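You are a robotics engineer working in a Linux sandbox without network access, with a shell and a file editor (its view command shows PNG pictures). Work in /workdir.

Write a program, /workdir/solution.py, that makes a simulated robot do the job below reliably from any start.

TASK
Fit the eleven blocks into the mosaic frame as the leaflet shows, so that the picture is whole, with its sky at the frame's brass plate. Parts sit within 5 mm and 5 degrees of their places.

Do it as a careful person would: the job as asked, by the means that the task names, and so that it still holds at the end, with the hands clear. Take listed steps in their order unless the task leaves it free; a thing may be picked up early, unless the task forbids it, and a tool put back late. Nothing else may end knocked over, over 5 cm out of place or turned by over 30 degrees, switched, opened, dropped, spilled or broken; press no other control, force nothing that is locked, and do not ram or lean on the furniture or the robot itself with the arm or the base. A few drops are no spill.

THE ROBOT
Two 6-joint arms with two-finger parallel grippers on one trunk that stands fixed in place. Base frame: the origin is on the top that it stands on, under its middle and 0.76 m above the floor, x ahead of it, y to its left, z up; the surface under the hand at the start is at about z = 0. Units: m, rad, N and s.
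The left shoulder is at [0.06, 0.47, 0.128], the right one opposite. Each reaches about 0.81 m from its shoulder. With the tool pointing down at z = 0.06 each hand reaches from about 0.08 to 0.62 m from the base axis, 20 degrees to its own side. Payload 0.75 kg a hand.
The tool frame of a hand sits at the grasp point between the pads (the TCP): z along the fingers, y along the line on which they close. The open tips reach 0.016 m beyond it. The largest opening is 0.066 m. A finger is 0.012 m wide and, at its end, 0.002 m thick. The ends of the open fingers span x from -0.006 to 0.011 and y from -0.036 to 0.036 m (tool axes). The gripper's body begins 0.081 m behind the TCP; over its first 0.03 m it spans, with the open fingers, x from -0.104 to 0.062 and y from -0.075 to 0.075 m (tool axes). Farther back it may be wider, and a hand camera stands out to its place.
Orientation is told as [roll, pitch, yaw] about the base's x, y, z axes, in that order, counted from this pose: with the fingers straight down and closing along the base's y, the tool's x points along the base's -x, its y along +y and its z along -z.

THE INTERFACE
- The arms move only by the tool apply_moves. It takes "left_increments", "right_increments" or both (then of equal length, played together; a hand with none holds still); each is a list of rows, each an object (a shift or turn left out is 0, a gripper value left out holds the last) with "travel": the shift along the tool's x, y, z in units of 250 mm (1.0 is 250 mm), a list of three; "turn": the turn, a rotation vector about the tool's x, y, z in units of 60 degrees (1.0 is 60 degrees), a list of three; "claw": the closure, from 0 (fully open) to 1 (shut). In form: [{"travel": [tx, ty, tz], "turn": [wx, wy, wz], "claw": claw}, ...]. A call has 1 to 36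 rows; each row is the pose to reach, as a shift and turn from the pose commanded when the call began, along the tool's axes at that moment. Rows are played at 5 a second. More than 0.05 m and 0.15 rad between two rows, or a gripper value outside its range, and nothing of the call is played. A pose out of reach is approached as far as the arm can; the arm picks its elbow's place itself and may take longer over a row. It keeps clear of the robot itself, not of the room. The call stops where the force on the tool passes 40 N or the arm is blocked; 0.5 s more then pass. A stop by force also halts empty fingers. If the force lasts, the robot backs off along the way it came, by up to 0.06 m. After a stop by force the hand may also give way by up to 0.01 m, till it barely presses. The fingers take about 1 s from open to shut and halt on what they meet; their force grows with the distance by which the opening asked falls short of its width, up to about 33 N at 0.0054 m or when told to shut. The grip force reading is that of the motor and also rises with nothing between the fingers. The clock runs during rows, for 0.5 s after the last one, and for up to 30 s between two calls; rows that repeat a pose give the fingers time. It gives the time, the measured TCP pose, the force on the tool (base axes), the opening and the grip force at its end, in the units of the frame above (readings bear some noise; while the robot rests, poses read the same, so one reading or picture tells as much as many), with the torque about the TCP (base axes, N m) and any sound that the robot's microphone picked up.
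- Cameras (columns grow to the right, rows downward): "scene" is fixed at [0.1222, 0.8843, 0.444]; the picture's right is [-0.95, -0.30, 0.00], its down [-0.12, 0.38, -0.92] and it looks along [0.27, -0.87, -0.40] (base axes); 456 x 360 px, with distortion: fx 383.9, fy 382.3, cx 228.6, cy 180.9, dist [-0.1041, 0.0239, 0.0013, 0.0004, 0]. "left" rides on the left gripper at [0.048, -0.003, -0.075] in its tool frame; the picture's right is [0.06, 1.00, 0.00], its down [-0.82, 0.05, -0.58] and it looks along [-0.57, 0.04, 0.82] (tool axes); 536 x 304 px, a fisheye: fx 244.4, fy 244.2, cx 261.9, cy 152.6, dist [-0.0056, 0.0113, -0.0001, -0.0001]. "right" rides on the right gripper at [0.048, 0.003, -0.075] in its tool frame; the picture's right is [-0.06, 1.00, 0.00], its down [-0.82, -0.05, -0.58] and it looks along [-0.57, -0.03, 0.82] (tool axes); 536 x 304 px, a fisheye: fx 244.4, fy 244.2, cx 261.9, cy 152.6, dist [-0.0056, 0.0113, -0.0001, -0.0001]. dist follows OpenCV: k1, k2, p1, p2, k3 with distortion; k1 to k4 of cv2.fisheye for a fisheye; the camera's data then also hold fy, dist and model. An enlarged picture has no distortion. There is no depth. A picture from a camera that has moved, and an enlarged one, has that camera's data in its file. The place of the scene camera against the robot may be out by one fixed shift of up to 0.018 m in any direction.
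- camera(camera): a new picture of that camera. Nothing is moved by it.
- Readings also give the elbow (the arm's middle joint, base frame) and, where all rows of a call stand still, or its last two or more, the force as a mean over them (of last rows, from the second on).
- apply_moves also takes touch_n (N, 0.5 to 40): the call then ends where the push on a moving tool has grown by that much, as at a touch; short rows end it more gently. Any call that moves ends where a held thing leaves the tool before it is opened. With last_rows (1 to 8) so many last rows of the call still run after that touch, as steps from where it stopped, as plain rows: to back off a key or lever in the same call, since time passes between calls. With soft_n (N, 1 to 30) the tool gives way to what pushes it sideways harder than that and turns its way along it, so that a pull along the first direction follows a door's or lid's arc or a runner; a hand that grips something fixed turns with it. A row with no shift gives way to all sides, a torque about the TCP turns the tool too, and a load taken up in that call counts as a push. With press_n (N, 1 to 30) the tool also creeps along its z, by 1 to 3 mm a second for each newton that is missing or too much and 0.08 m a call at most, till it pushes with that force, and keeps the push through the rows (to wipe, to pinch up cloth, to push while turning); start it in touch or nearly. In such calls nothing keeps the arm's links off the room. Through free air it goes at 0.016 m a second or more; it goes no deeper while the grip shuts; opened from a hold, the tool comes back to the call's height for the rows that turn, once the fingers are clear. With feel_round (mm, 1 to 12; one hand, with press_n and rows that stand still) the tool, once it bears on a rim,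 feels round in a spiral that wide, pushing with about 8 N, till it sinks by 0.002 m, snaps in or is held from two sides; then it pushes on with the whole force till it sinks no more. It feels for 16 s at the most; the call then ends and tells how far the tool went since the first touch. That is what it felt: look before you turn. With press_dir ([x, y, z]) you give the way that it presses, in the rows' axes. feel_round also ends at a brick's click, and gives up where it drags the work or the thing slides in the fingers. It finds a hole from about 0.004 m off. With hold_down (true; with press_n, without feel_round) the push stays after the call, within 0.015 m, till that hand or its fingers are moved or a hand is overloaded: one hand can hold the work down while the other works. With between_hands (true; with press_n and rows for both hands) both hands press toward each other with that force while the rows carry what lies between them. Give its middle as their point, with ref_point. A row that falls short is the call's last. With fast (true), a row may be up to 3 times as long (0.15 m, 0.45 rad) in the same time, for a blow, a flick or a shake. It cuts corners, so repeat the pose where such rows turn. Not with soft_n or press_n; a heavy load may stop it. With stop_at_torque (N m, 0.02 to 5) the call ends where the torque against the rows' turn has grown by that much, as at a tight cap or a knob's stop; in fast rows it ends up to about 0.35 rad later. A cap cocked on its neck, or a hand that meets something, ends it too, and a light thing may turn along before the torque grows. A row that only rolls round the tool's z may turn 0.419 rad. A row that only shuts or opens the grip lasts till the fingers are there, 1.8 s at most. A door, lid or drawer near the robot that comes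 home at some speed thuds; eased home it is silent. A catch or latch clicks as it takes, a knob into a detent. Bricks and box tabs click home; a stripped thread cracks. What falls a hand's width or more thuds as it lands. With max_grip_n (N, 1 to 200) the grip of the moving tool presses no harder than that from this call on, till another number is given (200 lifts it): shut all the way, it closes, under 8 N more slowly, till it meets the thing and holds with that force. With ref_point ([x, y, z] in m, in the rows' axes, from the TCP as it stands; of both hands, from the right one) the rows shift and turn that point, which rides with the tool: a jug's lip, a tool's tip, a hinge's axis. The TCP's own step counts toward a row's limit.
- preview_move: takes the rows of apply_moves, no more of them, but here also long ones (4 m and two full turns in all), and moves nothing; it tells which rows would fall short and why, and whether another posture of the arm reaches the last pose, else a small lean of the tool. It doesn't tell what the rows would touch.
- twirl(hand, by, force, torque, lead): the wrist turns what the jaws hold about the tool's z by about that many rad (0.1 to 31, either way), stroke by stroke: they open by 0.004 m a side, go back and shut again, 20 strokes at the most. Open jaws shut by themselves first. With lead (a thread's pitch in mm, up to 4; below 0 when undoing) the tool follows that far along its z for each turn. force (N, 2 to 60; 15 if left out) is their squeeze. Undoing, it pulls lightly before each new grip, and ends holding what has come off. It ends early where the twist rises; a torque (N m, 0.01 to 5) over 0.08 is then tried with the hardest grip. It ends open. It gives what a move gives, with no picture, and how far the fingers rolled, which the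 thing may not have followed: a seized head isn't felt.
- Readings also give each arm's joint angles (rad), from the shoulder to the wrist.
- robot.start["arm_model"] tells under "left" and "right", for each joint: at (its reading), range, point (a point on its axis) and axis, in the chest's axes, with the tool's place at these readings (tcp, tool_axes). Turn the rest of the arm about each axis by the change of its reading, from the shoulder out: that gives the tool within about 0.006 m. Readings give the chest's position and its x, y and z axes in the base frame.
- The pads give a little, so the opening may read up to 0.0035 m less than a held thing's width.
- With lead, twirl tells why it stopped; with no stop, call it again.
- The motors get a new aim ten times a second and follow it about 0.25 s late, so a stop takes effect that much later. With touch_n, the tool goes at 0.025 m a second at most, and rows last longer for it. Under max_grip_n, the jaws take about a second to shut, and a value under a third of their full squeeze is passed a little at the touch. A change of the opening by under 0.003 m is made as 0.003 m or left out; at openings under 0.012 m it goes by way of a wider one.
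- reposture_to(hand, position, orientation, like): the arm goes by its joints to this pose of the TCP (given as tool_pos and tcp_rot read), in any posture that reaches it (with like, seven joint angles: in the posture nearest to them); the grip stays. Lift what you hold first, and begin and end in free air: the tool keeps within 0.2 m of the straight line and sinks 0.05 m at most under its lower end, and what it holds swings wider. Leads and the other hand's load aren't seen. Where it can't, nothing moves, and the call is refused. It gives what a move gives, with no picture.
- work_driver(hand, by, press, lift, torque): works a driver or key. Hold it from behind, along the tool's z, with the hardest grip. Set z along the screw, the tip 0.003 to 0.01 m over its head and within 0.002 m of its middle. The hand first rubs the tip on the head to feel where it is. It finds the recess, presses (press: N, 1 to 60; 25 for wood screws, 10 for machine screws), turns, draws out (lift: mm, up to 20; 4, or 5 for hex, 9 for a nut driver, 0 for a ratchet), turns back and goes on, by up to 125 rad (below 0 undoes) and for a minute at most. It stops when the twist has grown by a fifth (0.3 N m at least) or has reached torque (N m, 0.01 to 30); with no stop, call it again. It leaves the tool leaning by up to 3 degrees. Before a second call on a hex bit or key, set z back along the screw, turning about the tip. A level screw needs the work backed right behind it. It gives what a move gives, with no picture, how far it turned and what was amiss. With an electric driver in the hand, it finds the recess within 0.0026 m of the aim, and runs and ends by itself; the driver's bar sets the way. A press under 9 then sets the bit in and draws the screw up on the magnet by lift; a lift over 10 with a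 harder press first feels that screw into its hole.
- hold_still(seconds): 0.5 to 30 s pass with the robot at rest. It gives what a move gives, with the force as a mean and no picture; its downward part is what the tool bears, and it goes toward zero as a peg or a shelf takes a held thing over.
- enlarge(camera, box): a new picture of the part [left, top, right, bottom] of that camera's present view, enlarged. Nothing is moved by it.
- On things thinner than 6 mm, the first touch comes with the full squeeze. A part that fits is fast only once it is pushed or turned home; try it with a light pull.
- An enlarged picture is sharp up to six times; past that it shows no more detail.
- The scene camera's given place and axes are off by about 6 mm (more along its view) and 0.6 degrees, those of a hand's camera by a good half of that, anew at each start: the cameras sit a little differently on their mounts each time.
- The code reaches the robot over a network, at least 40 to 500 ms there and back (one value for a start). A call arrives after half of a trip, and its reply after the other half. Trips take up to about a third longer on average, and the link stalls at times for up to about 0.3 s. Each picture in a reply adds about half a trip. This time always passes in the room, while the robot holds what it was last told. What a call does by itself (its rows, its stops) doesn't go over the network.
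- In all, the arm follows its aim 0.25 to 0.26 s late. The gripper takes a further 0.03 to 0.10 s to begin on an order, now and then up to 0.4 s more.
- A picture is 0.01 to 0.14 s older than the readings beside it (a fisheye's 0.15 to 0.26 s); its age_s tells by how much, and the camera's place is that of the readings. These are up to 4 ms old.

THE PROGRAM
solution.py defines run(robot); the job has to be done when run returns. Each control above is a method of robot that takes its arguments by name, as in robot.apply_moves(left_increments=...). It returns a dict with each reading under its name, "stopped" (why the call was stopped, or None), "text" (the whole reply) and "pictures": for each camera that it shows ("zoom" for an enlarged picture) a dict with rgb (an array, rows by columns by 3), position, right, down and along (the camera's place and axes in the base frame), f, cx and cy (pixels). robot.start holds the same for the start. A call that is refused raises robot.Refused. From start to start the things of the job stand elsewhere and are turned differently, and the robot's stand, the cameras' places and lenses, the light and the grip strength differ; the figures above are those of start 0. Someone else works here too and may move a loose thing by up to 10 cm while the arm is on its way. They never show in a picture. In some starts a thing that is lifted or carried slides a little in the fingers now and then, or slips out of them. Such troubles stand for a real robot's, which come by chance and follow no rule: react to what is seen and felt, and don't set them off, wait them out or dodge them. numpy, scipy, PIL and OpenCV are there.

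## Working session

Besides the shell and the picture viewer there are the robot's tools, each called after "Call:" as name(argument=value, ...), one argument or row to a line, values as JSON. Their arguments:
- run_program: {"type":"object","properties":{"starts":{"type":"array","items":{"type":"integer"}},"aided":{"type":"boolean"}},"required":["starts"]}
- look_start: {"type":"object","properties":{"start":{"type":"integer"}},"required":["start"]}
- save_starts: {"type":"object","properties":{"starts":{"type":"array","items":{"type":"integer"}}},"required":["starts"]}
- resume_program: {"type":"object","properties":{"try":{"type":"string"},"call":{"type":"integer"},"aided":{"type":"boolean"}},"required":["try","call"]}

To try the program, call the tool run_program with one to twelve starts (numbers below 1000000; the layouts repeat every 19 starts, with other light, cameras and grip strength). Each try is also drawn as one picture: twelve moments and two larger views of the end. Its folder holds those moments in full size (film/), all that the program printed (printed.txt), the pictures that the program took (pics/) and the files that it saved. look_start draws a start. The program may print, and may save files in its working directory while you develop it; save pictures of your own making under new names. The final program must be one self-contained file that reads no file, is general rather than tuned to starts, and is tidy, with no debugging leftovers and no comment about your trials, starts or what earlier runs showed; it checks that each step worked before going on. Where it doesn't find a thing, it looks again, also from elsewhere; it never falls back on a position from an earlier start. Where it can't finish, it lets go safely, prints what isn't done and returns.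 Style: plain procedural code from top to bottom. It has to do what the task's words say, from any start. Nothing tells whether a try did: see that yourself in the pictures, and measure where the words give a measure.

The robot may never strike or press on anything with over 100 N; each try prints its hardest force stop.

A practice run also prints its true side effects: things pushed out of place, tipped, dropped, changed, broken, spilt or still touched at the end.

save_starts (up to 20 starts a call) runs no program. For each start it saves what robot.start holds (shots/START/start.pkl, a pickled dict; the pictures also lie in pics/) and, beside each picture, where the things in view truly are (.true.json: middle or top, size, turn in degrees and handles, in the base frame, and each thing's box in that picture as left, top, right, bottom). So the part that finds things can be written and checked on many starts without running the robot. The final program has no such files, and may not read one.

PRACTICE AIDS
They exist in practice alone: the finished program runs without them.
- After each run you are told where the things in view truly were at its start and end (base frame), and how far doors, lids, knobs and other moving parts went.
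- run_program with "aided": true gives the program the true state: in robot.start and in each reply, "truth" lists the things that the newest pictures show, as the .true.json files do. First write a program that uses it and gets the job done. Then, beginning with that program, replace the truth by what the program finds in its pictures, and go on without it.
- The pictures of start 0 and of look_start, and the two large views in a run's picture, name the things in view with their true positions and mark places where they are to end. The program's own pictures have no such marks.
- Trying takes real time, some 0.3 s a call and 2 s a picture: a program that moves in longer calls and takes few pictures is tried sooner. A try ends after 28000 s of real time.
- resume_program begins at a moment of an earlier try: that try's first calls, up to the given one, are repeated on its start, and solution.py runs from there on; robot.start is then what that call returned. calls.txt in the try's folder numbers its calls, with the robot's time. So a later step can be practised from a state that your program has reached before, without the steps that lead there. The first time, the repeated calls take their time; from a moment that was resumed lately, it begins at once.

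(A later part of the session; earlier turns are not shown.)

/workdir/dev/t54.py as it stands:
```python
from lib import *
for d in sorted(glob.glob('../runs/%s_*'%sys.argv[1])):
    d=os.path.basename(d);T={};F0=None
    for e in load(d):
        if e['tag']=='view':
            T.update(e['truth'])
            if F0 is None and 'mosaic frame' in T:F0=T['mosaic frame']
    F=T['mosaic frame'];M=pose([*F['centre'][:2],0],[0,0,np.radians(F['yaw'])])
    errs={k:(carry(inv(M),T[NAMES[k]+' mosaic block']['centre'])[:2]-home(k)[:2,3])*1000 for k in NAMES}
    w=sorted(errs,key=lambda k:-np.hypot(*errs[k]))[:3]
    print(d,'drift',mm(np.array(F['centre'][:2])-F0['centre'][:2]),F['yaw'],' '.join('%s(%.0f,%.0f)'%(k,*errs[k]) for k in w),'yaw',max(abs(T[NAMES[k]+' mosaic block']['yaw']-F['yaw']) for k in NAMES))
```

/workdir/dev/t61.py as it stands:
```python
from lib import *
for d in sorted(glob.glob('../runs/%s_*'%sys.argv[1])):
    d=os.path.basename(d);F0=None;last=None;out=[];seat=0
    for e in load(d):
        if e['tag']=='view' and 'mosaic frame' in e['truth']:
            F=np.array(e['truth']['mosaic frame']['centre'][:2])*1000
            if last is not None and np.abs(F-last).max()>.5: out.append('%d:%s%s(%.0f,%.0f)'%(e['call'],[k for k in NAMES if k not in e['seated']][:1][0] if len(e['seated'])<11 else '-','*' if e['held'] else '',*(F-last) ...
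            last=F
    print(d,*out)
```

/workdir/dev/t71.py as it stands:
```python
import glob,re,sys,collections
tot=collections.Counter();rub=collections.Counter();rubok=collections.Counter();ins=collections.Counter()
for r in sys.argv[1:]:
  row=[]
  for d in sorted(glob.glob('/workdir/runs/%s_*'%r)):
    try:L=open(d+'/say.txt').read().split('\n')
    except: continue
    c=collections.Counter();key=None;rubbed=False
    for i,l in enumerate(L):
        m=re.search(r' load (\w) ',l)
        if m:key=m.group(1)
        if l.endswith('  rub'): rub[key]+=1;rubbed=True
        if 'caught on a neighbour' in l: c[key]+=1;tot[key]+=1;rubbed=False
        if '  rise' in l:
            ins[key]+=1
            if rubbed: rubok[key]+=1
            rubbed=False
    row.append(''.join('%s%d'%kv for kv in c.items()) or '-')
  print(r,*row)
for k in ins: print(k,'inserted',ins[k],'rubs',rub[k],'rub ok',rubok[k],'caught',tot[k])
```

Call:
run_program(
  starts=[479,464,467,452,495,497,501,507,508,509,490,491],
  aided=true,
)

```text
start 479: the program ran to its end; ended at 699 s after 521 calls; force stops 0; side effects: none; picture: runs/053_start479/film.png
truly, at the start (base frame, m): square mosaic block middle [0.29, -0.355, 0.019], turned -178.0 degrees; short mosaic block middle [0.41, -0.353, 0.019], turned 30.0 degrees; middling mosaic block middle [0.374, -0.265, 0.019], turned -72.0 degrees; corner mosaic block middle [0.158, -0.337, 0.01], turned -121.0 degrees; hook mosaic block middle [0.25, -0.201, 0.019], turned 118.0 degrees; tee mosaic block middle [0.408, 0.185, 0.019], turned 89.0 degrees; notched mosaic block middle [0.292, 0.273, 0.019], turned -88.0 degrees; thick mosaic block middle [0.408, -0.185, 0.019], turned 91.0 degrees; long mosaic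 block middle [0.269, 0.375, 0.019], turned -178.0 degrees; zigzag mosaic block middle [0.273, 0.187, 0.019], turned -100.0 degrees; boot mosaic block middle [0.408, 0.273, 0.019], turned 90.0 degrees; drying box door middle [0.501, -0.226, 0.127], turned to 0.0 degrees (shut 0.0, open 110.0); mosaic frame middle [0.35, 0.0, 0.021], turned -90.0 degrees; mosaic work board middle [0.35, 0.0, 0.008], turned -90.0 degrees; mosaic leaflet middle [0.555, 0.18, 0.143], turned -90.0 degrees; drying box knob middle [0.494, -0.404, 0.08], turned to -35.0 degrees (shut -35.0, open 35.0)
truly, at the end (base frame, m): square mosaic block middle [0.407, 0.071, 0.031], turned -90.0 degrees; short mosaic block middle [0.407, 0.03, 0.031], turned -90.0 degrees; middling mosaic block middle [0.393, 0.001, 0.031], turned -92.0 degrees; corner mosaic block middle [0.407, -0.043, 0.031], turned -90.0 degrees; hook mosaic block middle [0.393, -0.07, 0.031], turned -90.0 degrees; tee mosaic block middle [0.338, 0.071, 0.031], turned -90.0 degrees; notched mosaic block middle [0.338, 0.044, 0.031], turned -90.0 degrees; thick mosaic block middle [0.338, -0.04, 0.031], turned -90.0 degrees; long mosaic block middle [0.282, 0.043, 0.031], turned -91.0 degrees; zigzag mosaic block middle [0.309, -0.012, 0.031], turned -91.0 degrees; boot mosaic block middle [0.308, -0.068, 0.031], turned -91.0 degrees; paint cup middle [0.42, 0.45, 0.03], turned -90.0 degrees; drying box plug middle [0.42, -0.598, 0.16], turned 180.0 degrees; drying box knob middle [0.494, -0.404, 0.08], turned to -35.0 degrees (shut -35.0, open 35.0); drying box door middle [0.501, -0.226, 0.127], turned to 0.0 degrees (shut 0.0, open 110.0); glue bowl middle [0.42, 0.565, 0.021], turned -90.0 degrees
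truly, parts that move: drying box door turns from 0 (shut) to 110 (open) degrees: 0 at the start, 0 to 0 on the way, 0 at the end; drying box knob turns from -35 (shut) to 35 (open) degrees: -35 at the start, -35 to -35 on the way, -35 at the end
368 SETBACK the left arm was stopped: stopped in row 5 (left hand): the held thing left the tool; the commanded pose is now the measured one
The picture is whole.
521 END kBcPZmhLNTS worst 2.0 mm 2.2 deg

start 464: the program ran to its end; ended at 678 s after 491 calls; force stops 0; side effects: none; picture: runs/053_start464/film.png
truly, at the start (base frame, m): square mosaic block middle [0.239, -0.463, 0.017], turned 147.0 degrees; short mosaic block middle [0.387, -0.437, 0.019], turned 156.0 degrees; middling mosaic block middle [0.358, -0.32, 0.019], turned 92.0 degrees; corner mosaic block middle [0.197, -0.318, 0.019], turned 139.0 degrees; hook mosaic block middle [0.242, -0.235, 0.019], turned -89.0 degrees; tee mosaic block middle [0.358, 0.135, 0.019], turned 89.0 degrees; notched mosaic block middle [0.223, 0.234, 0.019], turned 16.0 degrees; thick mosaic block middle [0.358, -0.235, 0.019], turned 91.0 degrees; long mosaic block middle [0.269, 0.375, 0.016], turned 84.0 degrees; zigzag mosaic block middle [0.242, 0.135, 0.019], turned -92.0 degrees; boot mosaic block middle [0.363, 0.271, 0.019], turned 124.0 degrees; mosaic leaflet middle [0.505, 0.13, 0.143], turned -90.0 degrees; drying box door middle [0.451, -0.276, 0.127], turned to 0.0 degrees (shut 0.0, open 110.0); mosaic frame middle [0.3, -0.05, 0.021], turned -90.0 degrees; mosaic work board middle [0.3, -0.05, 0.008], turned -90.0 degrees; drying box knob middle [0.444, -0.454, 0.08], turned to -35.0 degrees (shut -35.0, open 35.0)
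truly, at the end (base frame, m): square mosaic block middle [0.359, 0.025, 0.031], turned -90.0 degrees; short mosaic block middle [0.359, -0.016, 0.031], turned -90.0 degrees; middling mosaic block middle [0.345, -0.045, 0.031], turned -90.0 degrees; corner mosaic block middle [0.36, -0.087, 0.031], turned -90.0 degrees; hook mosaic block middle [0.346, -0.116, 0.031], turned -90.0 degrees; tee mosaic block middle [0.29, 0.024, 0.031], turned -90.0 degrees; notched mosaic block middle [0.29, -0.003, 0.031], turned -90.0 degrees; thick mosaic block middle [0.29, -0.086, 0.031], turned -90.0 degrees; long mosaic block middle [0.234, -0.003, 0.031], turned -90.0 degrees; zigzag mosaic block middle [0.261, -0.059, 0.031], turned -90.0 degrees; boot mosaic block middle [0.261, -0.116, 0.031], turned -89.0 degrees; paint cup middle [0.37, 0.4, 0.03], turned -90.0 degrees; drying box knob middle [0.444, -0.454, 0.08], turned to -35.0 degrees (shut -35.0, open 35.0); drying box door middle [0.451, -0.276, 0.127], turned to 0.0 degrees (shut 0.0, open 110.0); glue bowl middle [0.37, 0.515, 0.021], turned -90.0 degrees; bead jar lid middle [0.52, 0.41, 0.087], turned -90.0 degrees
truly, parts that move: drying box door turns from 0 (shut) to 110 (open) degrees: 0 at the start, 0 to 0 on the way, 0 at the end; drying box knob turns from -35 (shut) to 35 (open) degrees: -35 at the start, -35 to -35 on the way, -35 at the end
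206 SETBACK the right arm was stopped: stopped in row 9 (right hand): the held thing left the tool; the commanded pose is now the measured one
The picture is whole.
491 END kBcPZmhLNTS worst 3.1 mm 1.0 deg

start 467: the program ran to its end; ended at 671 s after 477 calls; force stops 0; side effects: none; picture: runs/053_start467/film.png
truly, at the start (base frame, m): square mosaic block middle [0.233, -0.481, 0.015], turned -42.0 degrees; short mosaic block middle [0.345, -0.404, 0.019], turned 97.0 degrees; middling mosaic block middle [0.358, -0.32, 0.019], turned 92.0 degrees; corner mosaic block middle [0.24, -0.32, 0.019], turned -2.0 degrees; hook mosaic block middle [0.19, -0.233, 0.019], turned -178.0 degrees; tee mosaic block middle [0.358, 0.135, 0.019], turned 89.0 degrees; notched mosaic block middle [0.242, 0.223, 0.019], turned -88.0 degrees; thick mosaic block middle [0.358, -0.235, 0.019], turned 91.0 degrees; long mosaic block middle [0.32, 0.302, 0.019], turned 180.0 degrees; zigzag mosaic block middle [0.242, 0.135, 0.019], turned -92.0 degrees; boot mosaic block middle [0.358, 0.223, 0.019], turned 90.0 degrees; drying box door middle [0.451, -0.276, 0.127], turned to 0.0 degrees (shut 0.0, open 110.0); mosaic leaflet middle [0.505, 0.13, 0.143], turned -90.0 degrees; mosaic frame middle [0.3, -0.05, 0.021], turned -90.0 degrees; mosaic work board middle [0.3, -0.05, 0.008], turned -90.0 degrees; drying box knob middle [0.444, -0.454, 0.08], turned to -35.0 degrees (shut -35.0, open 35.0)
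truly, at the end (base frame, m): square mosaic block middle [0.359, 0.024, 0.031], turned -90.0 degrees; short mosaic block middle [0.359, -0.017, 0.031], turned -90.0 degrees; middling mosaic block middle [0.345, -0.046, 0.031], turned -91.0 degrees; corner mosaic block middle [0.359, -0.088, 0.031], turned -90.0 degrees; hook mosaic block middle [0.345, -0.117, 0.031], turned -90.0 degrees; tee mosaic block middle [0.29, 0.023, 0.031], turned -90.0 degrees; notched mosaic block middle [0.29, -0.004, 0.031], turned -90.0 degrees; thick mosaic block middle [0.29, -0.087, 0.031], turned -90.0 degrees; long mosaic block middle [0.233, -0.004, 0.031], turned -90.0 degrees; zigzag mosaic block middle [0.261, -0.059, 0.031], turned -90.0 degrees; boot mosaic block middle [0.261, -0.115, 0.031], turned -90.0 degrees; paint cup middle [0.37, 0.4, 0.03], turned -90.0 degrees; drying box door middle [0.451, -0.276, 0.127], turned to 0.0 degrees (shut 0.0, open 110.0); drying box knob middle [0.444, -0.454, 0.08], turned to -35.0 degrees (shut -35.0, open 35.0); glue bowl middle [0.37, 0.515, 0.021], turned -90.0 degrees; drying box plug middle [0.37, -0.648, 0.16], turned 180.0 degrees
truly, parts that move: drying box door turns from 0 (shut) to 110 (open) degrees: 0 at the start, 0 to 0 on the way, 0 at the end; drying box knob turns from -35 (shut) to 35 (open) degrees: -35 at the start, -35 to -35 on the way, -35 at the end
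30 SETBACK the square block lies differently than was thought
The picture is whole.
477 END kBcPZmhLNTS worst 2.2 mm 0.9 deg

start 452: the program ran to its end; ended at 673 s after 478 calls; force stops 0; side effects: none; picture: runs/053_start452/film.png
truly, at the start (base frame, m): square mosaic block middle [0.242, -0.541, 0.01], turned 180.0 degrees; short mosaic block middle [0.467, -0.431, 0.019], turned -88.0 degrees; middling mosaic block middle [0.408, -0.37, 0.019], turned 92.0 degrees; corner mosaic block middle [0.246, -0.396, 0.019], turned -112.0 degrees; hook mosaic block middle [0.292, -0.285, 0.019], turned -89.0 degrees; tee mosaic block middle [0.408, 0.085, 0.019], turned 89.0 degrees; notched mosaic block middle [0.292, 0.173, 0.019], turned -88.0 degrees; thick mosaic block middle [0.408, -0.285, 0.019], turned 91.0 degrees; long mosaic block middle [0.296, 0.272, 0.019], turned 81.0 degrees; zigzag mosaic block middle [0.271, 0.07, 0.019], turned 118.0 degrees; boot mosaic block middle [0.408, 0.173, 0.019], turned 90.0 degrees; drying box door middle [0.501, -0.326, 0.127], turned to -0.0 degrees (shut 0.0, open 110.0); mosaic leaflet middle [0.555, 0.08, 0.143], turned -90.0 degrees; drying box knob middle [0.494, -0.504, 0.08], turned to -35.0 degrees (shut -35.0, open 35.0); mosaic frame middle [0.35, -0.1, 0.021], turned -90.0 degrees; mosaic work board middle [0.35, -0.1, 0.008], turned -90.0 degrees
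truly, at the end (base frame, m): square mosaic block middle [0.411, -0.023, 0.031], turned -90.0 degrees; short mosaic block middle [0.412, -0.065, 0.031], turned -90.0 degrees; middling mosaic block middle [0.398, -0.093, 0.031], turned -90.0 degrees; corner mosaic block middle [0.412, -0.135, 0.031], turned -90.0 degrees; hook mosaic block middle [0.398, -0.165, 0.031], turned -90.0 degrees; tee mosaic block middle [0.342, -0.024, 0.031], turned -90.0 degrees; notched mosaic block middle [0.342, -0.052, 0.031], turned -90.0 degrees; thick mosaic block middle [0.343, -0.135, 0.031], turned -90.0 degrees; long mosaic block middle [0.286, -0.052, 0.031], turned -90.0 degrees; zigzag mosaic block middle [0.314, -0.107, 0.031], turned -90.0 degrees; boot mosaic block middle [0.314, -0.162, 0.031], turned -90.0 degrees; drying box door middle [0.501, -0.326, 0.127], turned to -0.0 degrees (shut 0.0, open 110.0); paint cup middle [0.42, 0.35, 0.03], turned -90.0 degrees; glue bowl middle [0.42, 0.465, 0.021], turned -90.0 degrees; drying box knob middle [0.494, -0.504, 0.08], turned to -35.0 degrees (shut -35.0, open 35.0); bead jar lid middle [0.57, 0.36, 0.087], turned -90.0 degrees
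truly, parts that move: drying box door turns from 0 (shut) to 110 (open) degrees: -0 at the start, -0 to -0 on the way, -0 at the end; drying box knob turns from -35 (shut) to 35 (open) degrees: -35 at the start, -35 to -35 on the way, -35 at the end
The picture is whole.
478 END kBPcZmhLNST worst 3.9 mm 0.6 deg

start 495: the program ran to its end; ended at 732 s after 523 calls; force stops 0; side effects: none; picture: runs/053_start495/film.png
truly, at the start (base frame, m): square mosaic block middle [0.279, -0.428, 0.015], turned 165.0 degrees; short mosaic block middle [0.365, -0.362, 0.019], turned -102.0 degrees; middling mosaic block middle [0.479, -0.317, 0.015], turned 0.0 degrees; corner mosaic block middle [0.267, -0.269, 0.019], turned -126.0 degrees; hook mosaic block middle [0.292, -0.185, 0.019], turned -89.0 degrees; tee mosaic block middle [0.419, 0.17, 0.019], turned 95.0 degrees; notched mosaic block middle [0.275, 0.28, 0.019], turned -67.0 degrees; thick mosaic block middle [0.431, -0.208, 0.019], turned 72.0 degrees; long mosaic block middle [0.269, 0.395, 0.019], turned 45.0 degrees; zigzag mosaic block middle [0.275, 0.176, 0.019], turned -65.0 degrees; boot mosaic block middle [0.408, 0.273, 0.019], turned 90.0 degrees; drying box door middle [0.501, -0.226, 0.127], turned to -0.0 degrees (shut 0.0, open 110.0); mosaic frame middle [0.35, 0.0, 0.021], turned -90.0 degrees; mosaic work board middle [0.35, 0.0, 0.008], turned -90.0 degrees; mosaic leaflet middle [0.555, 0.18, 0.143], turned -90.0 degrees; drying box knob middle [0.494, -0.404, 0.08], turned to -35.0 degrees (shut -35.0, open 35.0)
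truly, at the end (base frame, m): square mosaic block middle [0.408, 0.072, 0.031], turned -90.0 degrees; short mosaic block middle [0.408, 0.031, 0.031], turned -90.0 degrees; middling mosaic block middle [0.394, 0.002, 0.031], turned -90.0 degrees; corner mosaic block middle [0.408, -0.041, 0.031], turned -89.0 degrees; hook mosaic block middle [0.394, -0.07, 0.031], turned -90.0 degrees; tee mosaic block middle [0.338, 0.071, 0.031], turned -90.0 degrees; notched mosaic block middle [0.338, 0.044, 0.031], turned -90.0 degrees; thick mosaic block middle [0.338, -0.039, 0.031], turned -91.0 degrees; long mosaic block middle [0.283, 0.044, 0.031], turned -91.0 degrees; zigzag mosaic block middle [0.309, -0.012, 0.031], turned -90.0 degrees; boot mosaic block middle [0.309, -0.068, 0.031], turned -90.0 degrees; paint cup middle [0.42, 0.45, 0.03], turned -90.0 degrees; drying box plug middle [0.42, -0.598, 0.16], turned 180.0 degrees; drying box knob middle [0.494, -0.404, 0.08], turned to -35.0 degrees (shut -35.0, open 35.0); drying box door middle [0.501, -0.226, 0.127], turned to -0.0 degrees (shut 0.0, open 110.0); glue bowl middle [0.42, 0.565, 0.021], turned -90.0 degrees
truly, parts that move: drying box door turns from 0 (shut) to 110 (open) degrees: -0 at the start, -0 to -0 on the way, -0 at the end; drying box knob turns from -35 (shut) to 35 (open) degrees: -35 at the start, -35 to -35 on the way, -35 at the end
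The picture is whole.
523 END kBcPZmhNLTS worst 1.9 mm 0.6 deg

start 497: the program ran to its end; ended at 812 s after 554 calls; force stops 0; side effects: none; picture: runs/053_start497/film.png
truly, at the start (base frame, m): square mosaic block middle [0.248, -0.389, 0.019], turned -140.0 degrees; short mosaic block middle [0.401, -0.366, 0.019], turned 142.0 degrees; middling mosaic block middle [0.408, -0.27, 0.019], turned 92.0 degrees; corner mosaic block middle [0.213, -0.285, 0.015], turned 176.0 degrees; hook mosaic block middle [0.272, -0.192, 0.019], turned 31.0 degrees; tee mosaic block middle [0.439, 0.179, 0.019], turned -1.0 degrees; notched mosaic block middle [0.292, 0.273, 0.019], turned -88.0 degrees; thick mosaic block middle [0.466, -0.178, 0.019], turned -178.0 degrees; long mosaic block middle [0.299, 0.403, 0.019], turned -30.0 degrees; zigzag mosaic block middle [0.292, 0.185, 0.019], turned -92.0 degrees; boot mosaic block middle [0.408, 0.273, 0.019], turned 90.0 degrees; mosaic leaflet middle [0.555, 0.18, 0.143], turned -90.0 degrees; mosaic frame middle [0.35, 0.0, 0.021], turned -90.0 degrees; mosaic work board middle [0.35, 0.0, 0.008], turned -90.0 degrees; drying box door middle [0.501, -0.226, 0.127], turned to -0.0 degrees (shut 0.0, open 110.0); paint cup middle [0.42, 0.45, 0.03], turned -90.0 degrees
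truly, at the end (base frame, m): square mosaic block middle [0.41, 0.076, 0.031], turned -90.0 degrees; short mosaic block middle [0.41, 0.035, 0.031], turned -90.0 degrees; middling mosaic block middle [0.396, 0.006, 0.031], turned -90.0 degrees; corner mosaic block middle [0.41, -0.037, 0.031], turned -89.0 degrees; hook mosaic block middle [0.396, -0.065, 0.031], turned -90.0 degrees; tee mosaic block middle [0.34, 0.075, 0.031], turned -90.0 degrees; notched mosaic block middle [0.34, 0.048, 0.031], turned -90.0 degrees; thick mosaic block middle [0.34, -0.035, 0.031], turned -90.0 degrees; long mosaic block middle [0.284, 0.048, 0.031], turned -90.0 degrees; zigzag mosaic block middle [0.311, -0.008, 0.031], turned -90.0 degrees; boot mosaic block middle [0.311, -0.064, 0.031], turned -90.0 degrees; paint cup middle [0.42, 0.45, 0.03], turned -90.0 degrees; drying box plug middle [0.42, -0.598, 0.16], turned -180.0 degrees; drying box knob middle [0.494, -0.404, 0.08], turned to -35.0 degrees (shut -35.0, open 35.0); drying box door middle [0.501, -0.226, 0.127], turned to -0.0 degrees (shut 0.0, open 110.0); glue bowl middle [0.42, 0.565, 0.021], turned -90.0 degrees
truly, parts that move: drying box door turns from 0 (shut) to 110 (open) degrees: -0 at the start, -0 to -0 on the way, -0 at the end; drying box knob turns from -35 (shut) to 35 (open) degrees: -35 at the start, -35 to -35 on the way, -35 at the end
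50 SETBACK the thick block lies differently than was thought
The picture is whole.
554 END kBcPZmhLNTS worst 2.2 mm 0.5 deg

start 501: the program ran to its end; ended at 1213 s after 652 calls; force stops 0; side effects: none; picture: runs/053_start501/film.png
truly, at the start (base frame, m): square mosaic block middle [0.266, -0.366, 0.019], turned -178.0 degrees; short mosaic block middle [0.398, -0.416, 0.015], turned 60.0 degrees; middling mosaic block middle [0.467, -0.276, 0.019], turned 178.0 degrees; corner mosaic block middle [0.247, -0.271, 0.019], turned -157.0 degrees; hook mosaic block middle [0.292, -0.185, 0.019], turned -89.0 degrees; tee mosaic block middle [0.425, 0.177, 0.019], turned -170.0 degrees; notched mosaic block middle [0.292, 0.273, 0.019], turned -88.0 degrees; thick mosaic block middle [0.408, -0.185, 0.019], turned 91.0 degrees; long mosaic block middle [0.324, 0.418, 0.017], turned 83.0 degrees; zigzag mosaic block middle [0.292, 0.185, 0.019], turned -92.0 degrees; boot mosaic block middle [0.417, 0.353, 0.019], turned 72.0 degrees; mosaic frame middle [0.35, 0.0, 0.021], turned -90.0 degrees; drying box door middle [0.501, -0.226, 0.127], turned to 0.0 degrees (shut 0.0, open 110.0); mosaic work board middle [0.35, 0.0, 0.008], turned -90.0 degrees; mosaic leaflet middle [0.555, 0.18, 0.143], turned -90.0 degrees; drying box knob middle [0.494, -0.404, 0.08], turned to -35.0 degrees (shut -35.0, open 35.0)
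truly, at the end (base frame, m): square mosaic block middle [0.408, 0.072, 0.031], turned -90.0 degrees; short mosaic block middle [0.408, 0.031, 0.031], turned -90.0 degrees; middling mosaic block middle [0.394, 0.002, 0.031], turned -90.0 degrees; corner mosaic block middle [0.408, -0.041, 0.031], turned -90.0 degrees; hook mosaic block middle [0.394, -0.069, 0.031], turned -90.0 degrees; tee mosaic block middle [0.339, 0.071, 0.031], turned -91.0 degrees; notched mosaic block middle [0.338, 0.044, 0.031], turned -91.0 degrees; thick mosaic block middle [0.338, -0.039, 0.031], turned -91.0 degrees; long mosaic block middle [0.283, 0.044, 0.031], turned -91.0 degrees; zigzag mosaic block middle [0.309, -0.011, 0.031], turned -91.0 degrees; boot mosaic block middle [0.31, -0.068, 0.031], turned -90.0 degrees; paint cup middle [0.42, 0.45, 0.03], turned -90.0 degrees; drying box plug middle [0.42, -0.598, 0.16], turned 180.0 degrees; drying box knob middle [0.494, -0.404, 0.08], turned to -35.0 degrees (shut -35.0, open 35.0); drying box door middle [0.501, -0.226, 0.127], turned to 0.0 degrees (shut 0.0, open 110.0); glue bowl middle [0.42, 0.565, 0.021], turned -90.0 degrees
truly, parts that move: drying box door turns from 0 (shut) to 110 (open) degrees: 0 at the start, 0 to 0 on the way, 0 at the end; drying box knob turns from -35 (shut) to 35 (open) degrees: -35 at the start, -35 to -35 on the way, -35 at the end
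471 SETBACK the left arm was stopped: stopped in row 5 (left hand): the held thing left the tool; the commanded pose is now the measured one
The picture is whole.
652 END kBcPZmhLNTS worst 2.3 mm 0.4 deg

start 507: the program ran to its end; ended at 791 s after 510 calls; force stops 0; side effects: none; picture: runs/053_start507/film.png
truly, at the start (base frame, m): square mosaic block middle [0.28, -0.377, 0.019], turned -123.0 degrees; short mosaic block middle [0.397, -0.41, 0.017], turned 5.0 degrees; middling mosaic block middle [0.438, -0.276, 0.019], turned 4.0 degrees; corner mosaic block middle [0.135, -0.291, 0.01], turned 151.0 degrees; hook mosaic block middle [0.311, -0.205, 0.019], turned -158.0 degrees; tee mosaic block middle [0.396, 0.185, 0.019], turned -82.0 degrees; notched mosaic block middle [0.292, 0.273, 0.019], turned -88.0 degrees; thick mosaic block middle [0.408, -0.185, 0.019], turned 91.0 degrees; long mosaic block middle [0.327, 0.364, 0.019], turned -151.0 degrees; zigzag mosaic block middle [0.292, 0.185, 0.019], turned -92.0 degrees; boot mosaic block middle [0.408, 0.273, 0.019], turned 90.0 degrees; drying box door middle [0.501, -0.226, 0.127], turned to 0.0 degrees (shut 0.0, open 110.0); mosaic frame middle [0.35, 0.0, 0.021], turned -90.0 degrees; mosaic work board middle [0.35, 0.0, 0.008], turned -90.0 degrees; mosaic leaflet middle [0.555, 0.18, 0.143], turned -90.0 degrees; drying box knob middle [0.494, -0.404, 0.08], turned to -35.0 degrees (shut -35.0, open 35.0)
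truly, at the end (base frame, m): square mosaic block middle [0.408, 0.074, 0.031], turned -90.0 degrees; short mosaic block middle [0.408, 0.033, 0.031], turned -90.0 degrees; middling mosaic block middle [0.394, 0.004, 0.031], turned -90.0 degrees; corner mosaic block middle [0.408, -0.038, 0.031], turned -89.0 degrees; hook mosaic block middle [0.394, -0.067, 0.031], turned -90.0 degrees; tee mosaic block middle [0.339, 0.073, 0.031], turned -90.0 degrees; notched mosaic block middle [0.338, 0.046, 0.031], turned -91.0 degrees; thick mosaic block middle [0.338, -0.037, 0.031], turned -90.0 degrees; long mosaic block middle [0.283, 0.046, 0.031], turned -91.0 degrees; zigzag mosaic block middle [0.309, -0.009, 0.031], turned -91.0 degrees; boot mosaic block middle [0.309, -0.065, 0.031], turned -90.0 degrees; paint cup middle [0.42, 0.45, 0.03], turned -90.0 degrees; drying box plug middle [0.42, -0.598, 0.16], turned 180.0 degrees; drying box knob middle [0.494, -0.404, 0.08], turned to -35.0 degrees (shut -35.0, open 35.0); drying box door middle [0.501, -0.226, 0.127], turned to 0.0 degrees (shut 0.0, open 110.0); glue bowl middle [0.42, 0.565, 0.021], turned -90.0 degrees
truly, parts that move: drying box door turns from 0 (shut) to 110 (open) degrees: 0 at the start, 0 to 0 on the way, 0 at the end; drying box knob turns from -35 (shut) to 35 (open) degrees: -35 at the start, -35 to -35 on the way, -35 at the end
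The picture is whole.
510 END kBcPZmhLNTS worst 2.0 mm 0.7 deg

start 508: the program ran to its end; ended at 891 s after 569 calls; force stops 0; side effects: none; picture: runs/053_start508/film.png
truly, at the start (base frame, m): square mosaic block middle [0.22, -0.425, 0.017], turned 45.0 degrees; short mosaic block middle [0.319, -0.427, 0.019], turned 46.0 degrees; middling mosaic block middle [0.472, -0.379, 0.019], turned -161.0 degrees; corner mosaic block middle [0.273, -0.33, 0.019], turned 33.0 degrees; hook mosaic block middle [0.292, -0.235, 0.019], turned -89.0 degrees; tee mosaic block middle [0.395, 0.129, 0.019], turned 61.0 degrees; notched mosaic block middle [0.305, 0.25, 0.019], turned -171.0 degrees; thick mosaic block middle [0.436, -0.238, 0.019], turned 103.0 degrees; long mosaic block middle [0.314, 0.345, 0.019], turned 166.0 degrees; zigzag mosaic block middle [0.283, 0.136, 0.019], turned -2.0 degrees; boot mosaic block middle [0.408, 0.223, 0.019], turned 90.0 degrees; mosaic frame middle [0.35, -0.05, 0.021], turned -90.0 degrees; drying box door middle [0.501, -0.276, 0.127], turned to -0.0 degrees (shut 0.0, open 110.0); mosaic work board middle [0.35, -0.05, 0.008], turned -90.0 degrees; mosaic leaflet middle [0.555, 0.13, 0.143], turned -90.0 degrees; drying box knob middle [0.494, -0.454, 0.08], turned to -35.0 degrees (shut -35.0, open 35.0)
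truly, at the end (base frame, m): square mosaic block middle [0.407, 0.023, 0.031], turned -90.0 degrees; short mosaic block middle [0.407, -0.019, 0.031], turned -90.0 degrees; middling mosaic block middle [0.393, -0.049, 0.031], turned -91.0 degrees; corner mosaic block middle [0.407, -0.091, 0.031], turned -90.0 degrees; hook mosaic block middle [0.393, -0.119, 0.031], turned -90.0 degrees; tee mosaic block middle [0.338, 0.023, 0.031], turned -90.0 degrees; notched mosaic block middle [0.338, -0.005, 0.031], turned -90.0 degrees; thick mosaic block middle [0.338, -0.089, 0.031], turned -91.0 degrees; long mosaic block middle [0.282, -0.005, 0.031], turned -91.0 degrees; zigzag mosaic block middle [0.308, -0.061, 0.031], turned -91.0 degrees; boot mosaic block middle [0.308, -0.117, 0.031], turned -90.0 degrees; paint cup middle [0.42, 0.4, 0.03], turned -90.0 degrees; drying box knob middle [0.494, -0.454, 0.08], turned to -35.0 degrees (shut -35.0, open 35.0); drying box door middle [0.501, -0.276, 0.127], turned to -0.0 degrees (shut 0.0, open 110.0); glue bowl middle [0.42, 0.515, 0.021], turned -90.0 degrees; drying box plug middle [0.42, -0.648, 0.16], turned 180.0 degrees
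truly, parts that move: drying box door turns from 0 (shut) to 110 (open) degrees: -0 at the start, -0 to -0 on the way, -0 at the end; drying box knob turns from -35 (shut) to 35 (open) degrees: -35 at the start, -35 to -35 on the way, -35 at the end
51 SETBACK the right arm was stopped: stopped in row 4 (right hand): the held thing left the tool; the commanded pose is now the measured one
53 SETBACK the right arm was stopped: stopped in row 5 (right hand): the held thing left the tool; the commanded pose is now the measured one
254 SETBACK the tee block is not seen in the hand
The picture is whole.
569 END kBcPZmhLNTS worst 2.9 mm 1.1 deg

start 509: the program ran to its end; ended at 968 s after 552 calls; force stops 0; side effects: none; picture: runs/053_start509/film.png
truly, at the start (base frame, m): square mosaic block middle [0.242, -0.541, 0.01], turned 180.0 degrees; short mosaic block middle [0.467, -0.431, 0.019], turned -88.0 degrees; middling mosaic block middle [0.408, -0.37, 0.019], turned 92.0 degrees; corner mosaic block middle [0.246, -0.396, 0.019], turned -112.0 degrees; hook mosaic block middle [0.292, -0.285, 0.019], turned -89.0 degrees; tee mosaic block middle [0.408, 0.085, 0.019], turned 89.0 degrees; notched mosaic block middle [0.292, 0.173, 0.019], turned -88.0 degrees; thick mosaic block middle [0.408, -0.285, 0.019], turned 91.0 degrees; long mosaic block middle [0.296, 0.272, 0.019], turned 81.0 degrees; zigzag mosaic block middle [0.271, 0.07, 0.019], turned 118.0 degrees; boot mosaic block middle [0.408, 0.173, 0.019], turned 90.0 degrees; mosaic frame middle [0.35, -0.1, 0.021], turned -90.0 degrees; mosaic work board middle [0.35, -0.1, 0.008], turned -90.0 degrees; mosaic leaflet middle [0.555, 0.08, 0.143], turned -90.0 degrees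; drying box door middle [0.501, -0.326, 0.127], turned to -0.0 degrees (shut 0.0, open 110.0); paint cup middle [0.42, 0.35, 0.03], turned -90.0 degrees
truly, at the end (base frame, m): square mosaic block middle [0.409, -0.026, 0.031], turned -90.0 degrees; short mosaic block middle [0.409, -0.067, 0.031], turned -90.0 degrees; middling mosaic block middle [0.395, -0.094, 0.031], turned -90.0 degrees; corner mosaic block middle [0.409, -0.139, 0.031], turned -89.0 degrees; hook mosaic block middle [0.395, -0.167, 0.031], turned -90.0 degrees; tee mosaic block middle [0.34, -0.026, 0.031], turned -90.0 degrees; notched mosaic block middle [0.34, -0.053, 0.031], turned -90.0 degrees; thick mosaic block middle [0.34, -0.136, 0.031], turned -89.0 degrees; long mosaic block middle [0.284, -0.054, 0.031], turned -90.0 degrees; zigzag mosaic block middle [0.312, -0.109, 0.031], turned -89.0 degrees; boot mosaic block middle [0.312, -0.164, 0.031], turned -89.0 degrees; drying box door middle [0.501, -0.326, 0.127], turned to -0.0 degrees (shut 0.0, open 110.0); paint cup middle [0.42, 0.35, 0.03], turned -90.0 degrees; glue bowl middle [0.42, 0.465, 0.021], turned -90.0 degrees; drying box knob middle [0.494, -0.504, 0.08], turned to -35.0 degrees (shut -35.0, open 35.0); bead jar lid middle [0.57, 0.36, 0.087], turned -90.0 degrees
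truly, parts that move: drying box door turns from 0 (shut) to 110 (open) degrees: -0 at the start, -0 to -0 on the way, -0 at the end; drying box knob turns from -35 (shut) to 35 (open) degrees: -35 at the start, -35 to -35 on the way, -35 at the end
41 SETBACK the short block lies differently than was thought
The picture is whole.
552 END kBPcZmhLNST worst 3.7 mm 1.4 deg

start 490: the program ran to its end; ended at 704 s after 478 calls; force stops 0; side effects: none; picture: runs/053_start490/film.png
truly, at the start (base frame, m): square mosaic block middle [0.242, -0.541, 0.01], turned 180.0 degrees; short mosaic block middle [0.467, -0.431, 0.019], turned -88.0 degrees; middling mosaic block middle [0.408, -0.37, 0.019], turned 92.0 degrees; corner mosaic block middle [0.246, -0.396, 0.019], turned -112.0 degrees; hook mosaic block middle [0.292, -0.285, 0.019], turned -89.0 degrees; tee mosaic block middle [0.408, 0.085, 0.019], turned 89.0 degrees; notched mosaic block middle [0.292, 0.173, 0.019], turned -88.0 degrees; thick mosaic block middle [0.408, -0.285, 0.019], turned 91.0 degrees; long mosaic block middle [0.296, 0.272, 0.019], turned 81.0 degrees; zigzag mosaic block middle [0.271, 0.07, 0.019], turned 118.0 degrees; boot mosaic block middle [0.408, 0.173, 0.019], turned 90.0 degrees; mosaic leaflet middle [0.555, 0.08, 0.143], turned -90.0 degrees; mosaic frame middle [0.35, -0.1, 0.021], turned -90.0 degrees; mosaic work board middle [0.35, -0.1, 0.008], turned -90.0 degrees; drying box door middle [0.501, -0.326, 0.127], turned to -0.0 degrees (shut 0.0, open 110.0); paint cup middle [0.42, 0.35, 0.03], turned -90.0 degrees
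truly, at the end (base frame, m): square mosaic block middle [0.409, -0.027, 0.031], turned -90.0 degrees; short mosaic block middle [0.409, -0.069, 0.031], turned -90.0 degrees; middling mosaic block middle [0.395, -0.096, 0.031], turned -90.0 degrees; corner mosaic block middle [0.409, -0.139, 0.031], turned -90.0 degrees; hook mosaic block middle [0.395, -0.168, 0.031], turned -90.0 degrees; tee mosaic block middle [0.339, -0.028, 0.031], turned -90.0 degrees; notched mosaic block middle [0.339, -0.055, 0.031], turned -90.0 degrees; thick mosaic block middle [0.34, -0.138, 0.031], turned -90.0 degrees; long mosaic block middle [0.284, -0.056, 0.031], turned -90.0 degrees; zigzag mosaic block middle [0.312, -0.111, 0.031], turned -90.0 degrees; boot mosaic block middle [0.312, -0.166, 0.031], turned -90.0 degrees; drying box door middle [0.501, -0.326, 0.127], turned to -0.0 degrees (shut 0.0, open 110.0); paint cup middle [0.42, 0.35, 0.03], turned -90.0 degrees; glue bowl middle [0.42, 0.465, 0.021], turned -90.0 degrees; drying box knob middle [0.494, -0.504, 0.08], turned to -35.0 degrees (shut -35.0, open 35.0); bead jar lid middle [0.57, 0.36, 0.087], turned -90.0 degrees
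truly, parts that move: drying box door turns from 0 (shut) to 110 (open) degrees: -0 at the start, -0 to -0 on the way, -0 at the end; drying box knob turns from -35 (shut) to 35 (open) degrees: -35 at the start, -35 to -35 on the way, -35 at the end
The picture is whole.
478 END kBcPZmhLNTS worst 2.2 mm 0.8 deg

start 491: the program ran to its end; ended at 808 s after 520 calls; force stops 0; side effects: none; picture: runs/053_start491/film.png
truly, at the start (base frame, m): square mosaic block middle [0.25, -0.468, 0.01], turned -71.0 degrees; short mosaic block middle [0.353, -0.387, 0.019], turned 100.0 degrees; middling mosaic block middle [0.408, -0.27, 0.019], turned 92.0 degrees; corner mosaic block middle [0.17, -0.332, 0.01], turned -56.0 degrees; hook mosaic block middle [0.278, -0.207, 0.019], turned -64.0 degrees; tee mosaic block middle [0.408, 0.185, 0.019], turned 89.0 degrees; notched mosaic block middle [0.292, 0.273, 0.019], turned -88.0 degrees; thick mosaic block middle [0.408, -0.185, 0.019], turned 91.0 degrees; long mosaic block middle [0.266, 0.383, 0.019], turned 40.0 degrees; zigzag mosaic block middle [0.302, 0.166, 0.019], turned -84.0 degrees; boot mosaic block middle [0.427, 0.319, 0.019], turned 178.0 degrees; mosaic leaflet middle [0.555, 0.18, 0.143], turned -90.0 degrees; drying box door middle [0.501, -0.226, 0.127], turned to 0.0 degrees (shut 0.0, open 110.0); mosaic frame middle [0.35, 0.0, 0.021], turned -90.0 degrees; mosaic work board middle [0.35, 0.0, 0.008], turned -90.0 degrees; paint cup middle [0.42, 0.45, 0.03], turned -90.0 degrees
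truly, at the end (base frame, m): square mosaic block middle [0.408, 0.071, 0.031], turned -90.0 degrees; short mosaic block middle [0.407, 0.03, 0.031], turned -90.0 degrees; middling mosaic block middle [0.393, 0.001, 0.031], turned -90.0 degrees; corner mosaic block middle [0.407, -0.041, 0.031], turned -90.0 degrees; hook mosaic block middle [0.393, -0.07, 0.031], turned -90.0 degrees; tee mosaic block middle [0.338, 0.071, 0.031], turned -90.0 degrees; notched mosaic block middle [0.338, 0.044, 0.031], turned -90.0 degrees; thick mosaic block middle [0.338, -0.04, 0.031], turned -90.0 degrees; long mosaic block middle [0.283, 0.043, 0.031], turned -90.0 degrees; zigzag mosaic block middle [0.31, -0.012, 0.031], turned -90.0 degrees; boot mosaic block middle [0.309, -0.068, 0.031], turned -90.0 degrees; paint cup middle [0.42, 0.45, 0.03], turned -90.0 degrees; drying box plug middle [0.42, -0.598, 0.16], turned 180.0 degrees; drying box knob middle [0.494, -0.404, 0.08], turned to -35.0 degrees (shut -35.0, open 35.0); drying box door middle [0.501, -0.226, 0.127], turned to 0.0 degrees (shut 0.0, open 110.0); glue bowl middle [0.42, 0.565, 0.021], turned -90.0 degrees
truly, parts that move: drying box door turns from 0 (shut) to 110 (open) degrees: 0 at the start, 0 to 0 on the way, 0 at the end; drying box knob turns from -35 (shut) to 35 (open) degrees: -35 at the start, -35 to -35 on the way, -35 at the end
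The picture is whole.
520 END kBcPZmhLNTS worst 2.4 mm 0.6 deg
```

```bash
cd /workdir/dev; python3 t54.py 053; python3 t61.py 053; python3 t71.py 053; cd ..; mkdir -p bak/053; cp src/* bak/053
```

```text
053_start452 drift [5.0 6.0] -90.0 P(-1,2) B(-2,1) Z(-1,1) yaw 0.0
053_start464 drift [3.0 4.0] -90.0 P(-2,1) h(-2,-0) L(-1,1) yaw 1.0
053_start467 drift [2.0 3.0] -90.0 P(-2,2) Z(-2,1) B(-2,1) yaw 1.0
053_start479 drift [1.0 1.0] -90.0 c(2,-0) P(-1,1) N(-1,1) yaw 2.0
053_start490 drift [2.0 2.0] -90.0 P(-2,2) B(-2,2) Z(-1,2) yaw 0.0
053_start491 drift [0.0 0.0] -90.0 L(-1,3) P(-2,2) N(-2,2) yaw 0.0
053_start495 drift [1.0 1.0] -90.0 P(-2,1) L(-1,2) h(-2,1) yaw 1.0
053_start497 drift [3.0 5.0] -90.0 P(-2,1) h(-2,1) N(-1,1) yaw 1.0
053_start501 drift [1.0 2.0] -90.0 T(1,2) L(0,2) P(-1,1) yaw 1.0
053_start507 drift [1.0 3.0] -90.0 P(-2,1) L(-1,2) h(-2,1) yaw 1.0
053_start508 drift [0.0 2.0] -90.0 P(-1,2) T(-1,2) N(-1,2) yaw 1.0
053_start509 drift [2.0 4.0] -90.0 P(-2,2) B(-2,2) N(-1,2) yaw 1.0
053_start452 94:S(1,0) 129:h(0,1) 164:m(4,5) 293:P(0,-1) 472:B(0,1)
053_start464 97:h(1,1) 128:m(2,3) 193:T(-1,0) 290:P(1,0)
053_start467 118:h(1,1) 149:m(1,2)
053_start479 93:S(1,1) 345:P(0,-1) 514:B(0,1)
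053_start490 95:S(1,1) 165:m(1,1) 298:P(0,-1) 350:N(0,1)
053_start491 97:S(0,1) 129:h(1,0) 313:k(0,-1) 513:B(-1,0)
053_start495 130:S(1,1) 344:N(0,-1) 376:N(0,1)
053_start497 133:S(0,1) 169:h(2,1) 259:c(1,3)
053_start501 134:S(1,1) 315:k(0,-1) 400:N(0,2) 421:Z(0,-1) 645:B(0,1)
053_start507 105:S(1,1) 221:c(0,1) 367:N(0,1)
053_start508 121:S(1,0) 156:h(0,1) 370:P(0,-1) 425:N(-1,2)
053_start509 118:S(2,2) 177:m(0,1) 546:B(0,1)
053 - - - - - - - - - - - -
S inserted 12 rubs 0 rub ok 0 caught 0
h inserted 12 rubs 0 rub ok 0 caught 0
m inserted 13 rubs 0 rub ok 0 caught 0
c inserted 12 rubs 0 rub ok 0 caught 0
T inserted 12 rubs 0 rub ok 0 caught 0
k inserted 12 rubs 0 rub ok 0 caught 0
P inserted 12 rubs 0 rub ok 0 caught 0
N inserted 12 rubs 0 rub ok 0 caught 0
Z inserted 12 rubs 0 rub ok 0 caught 0
L inserted 12 rubs 0 rub ok 0 caught 0
B inserted 12 rubs 0 rub ok 0 caught 0
```

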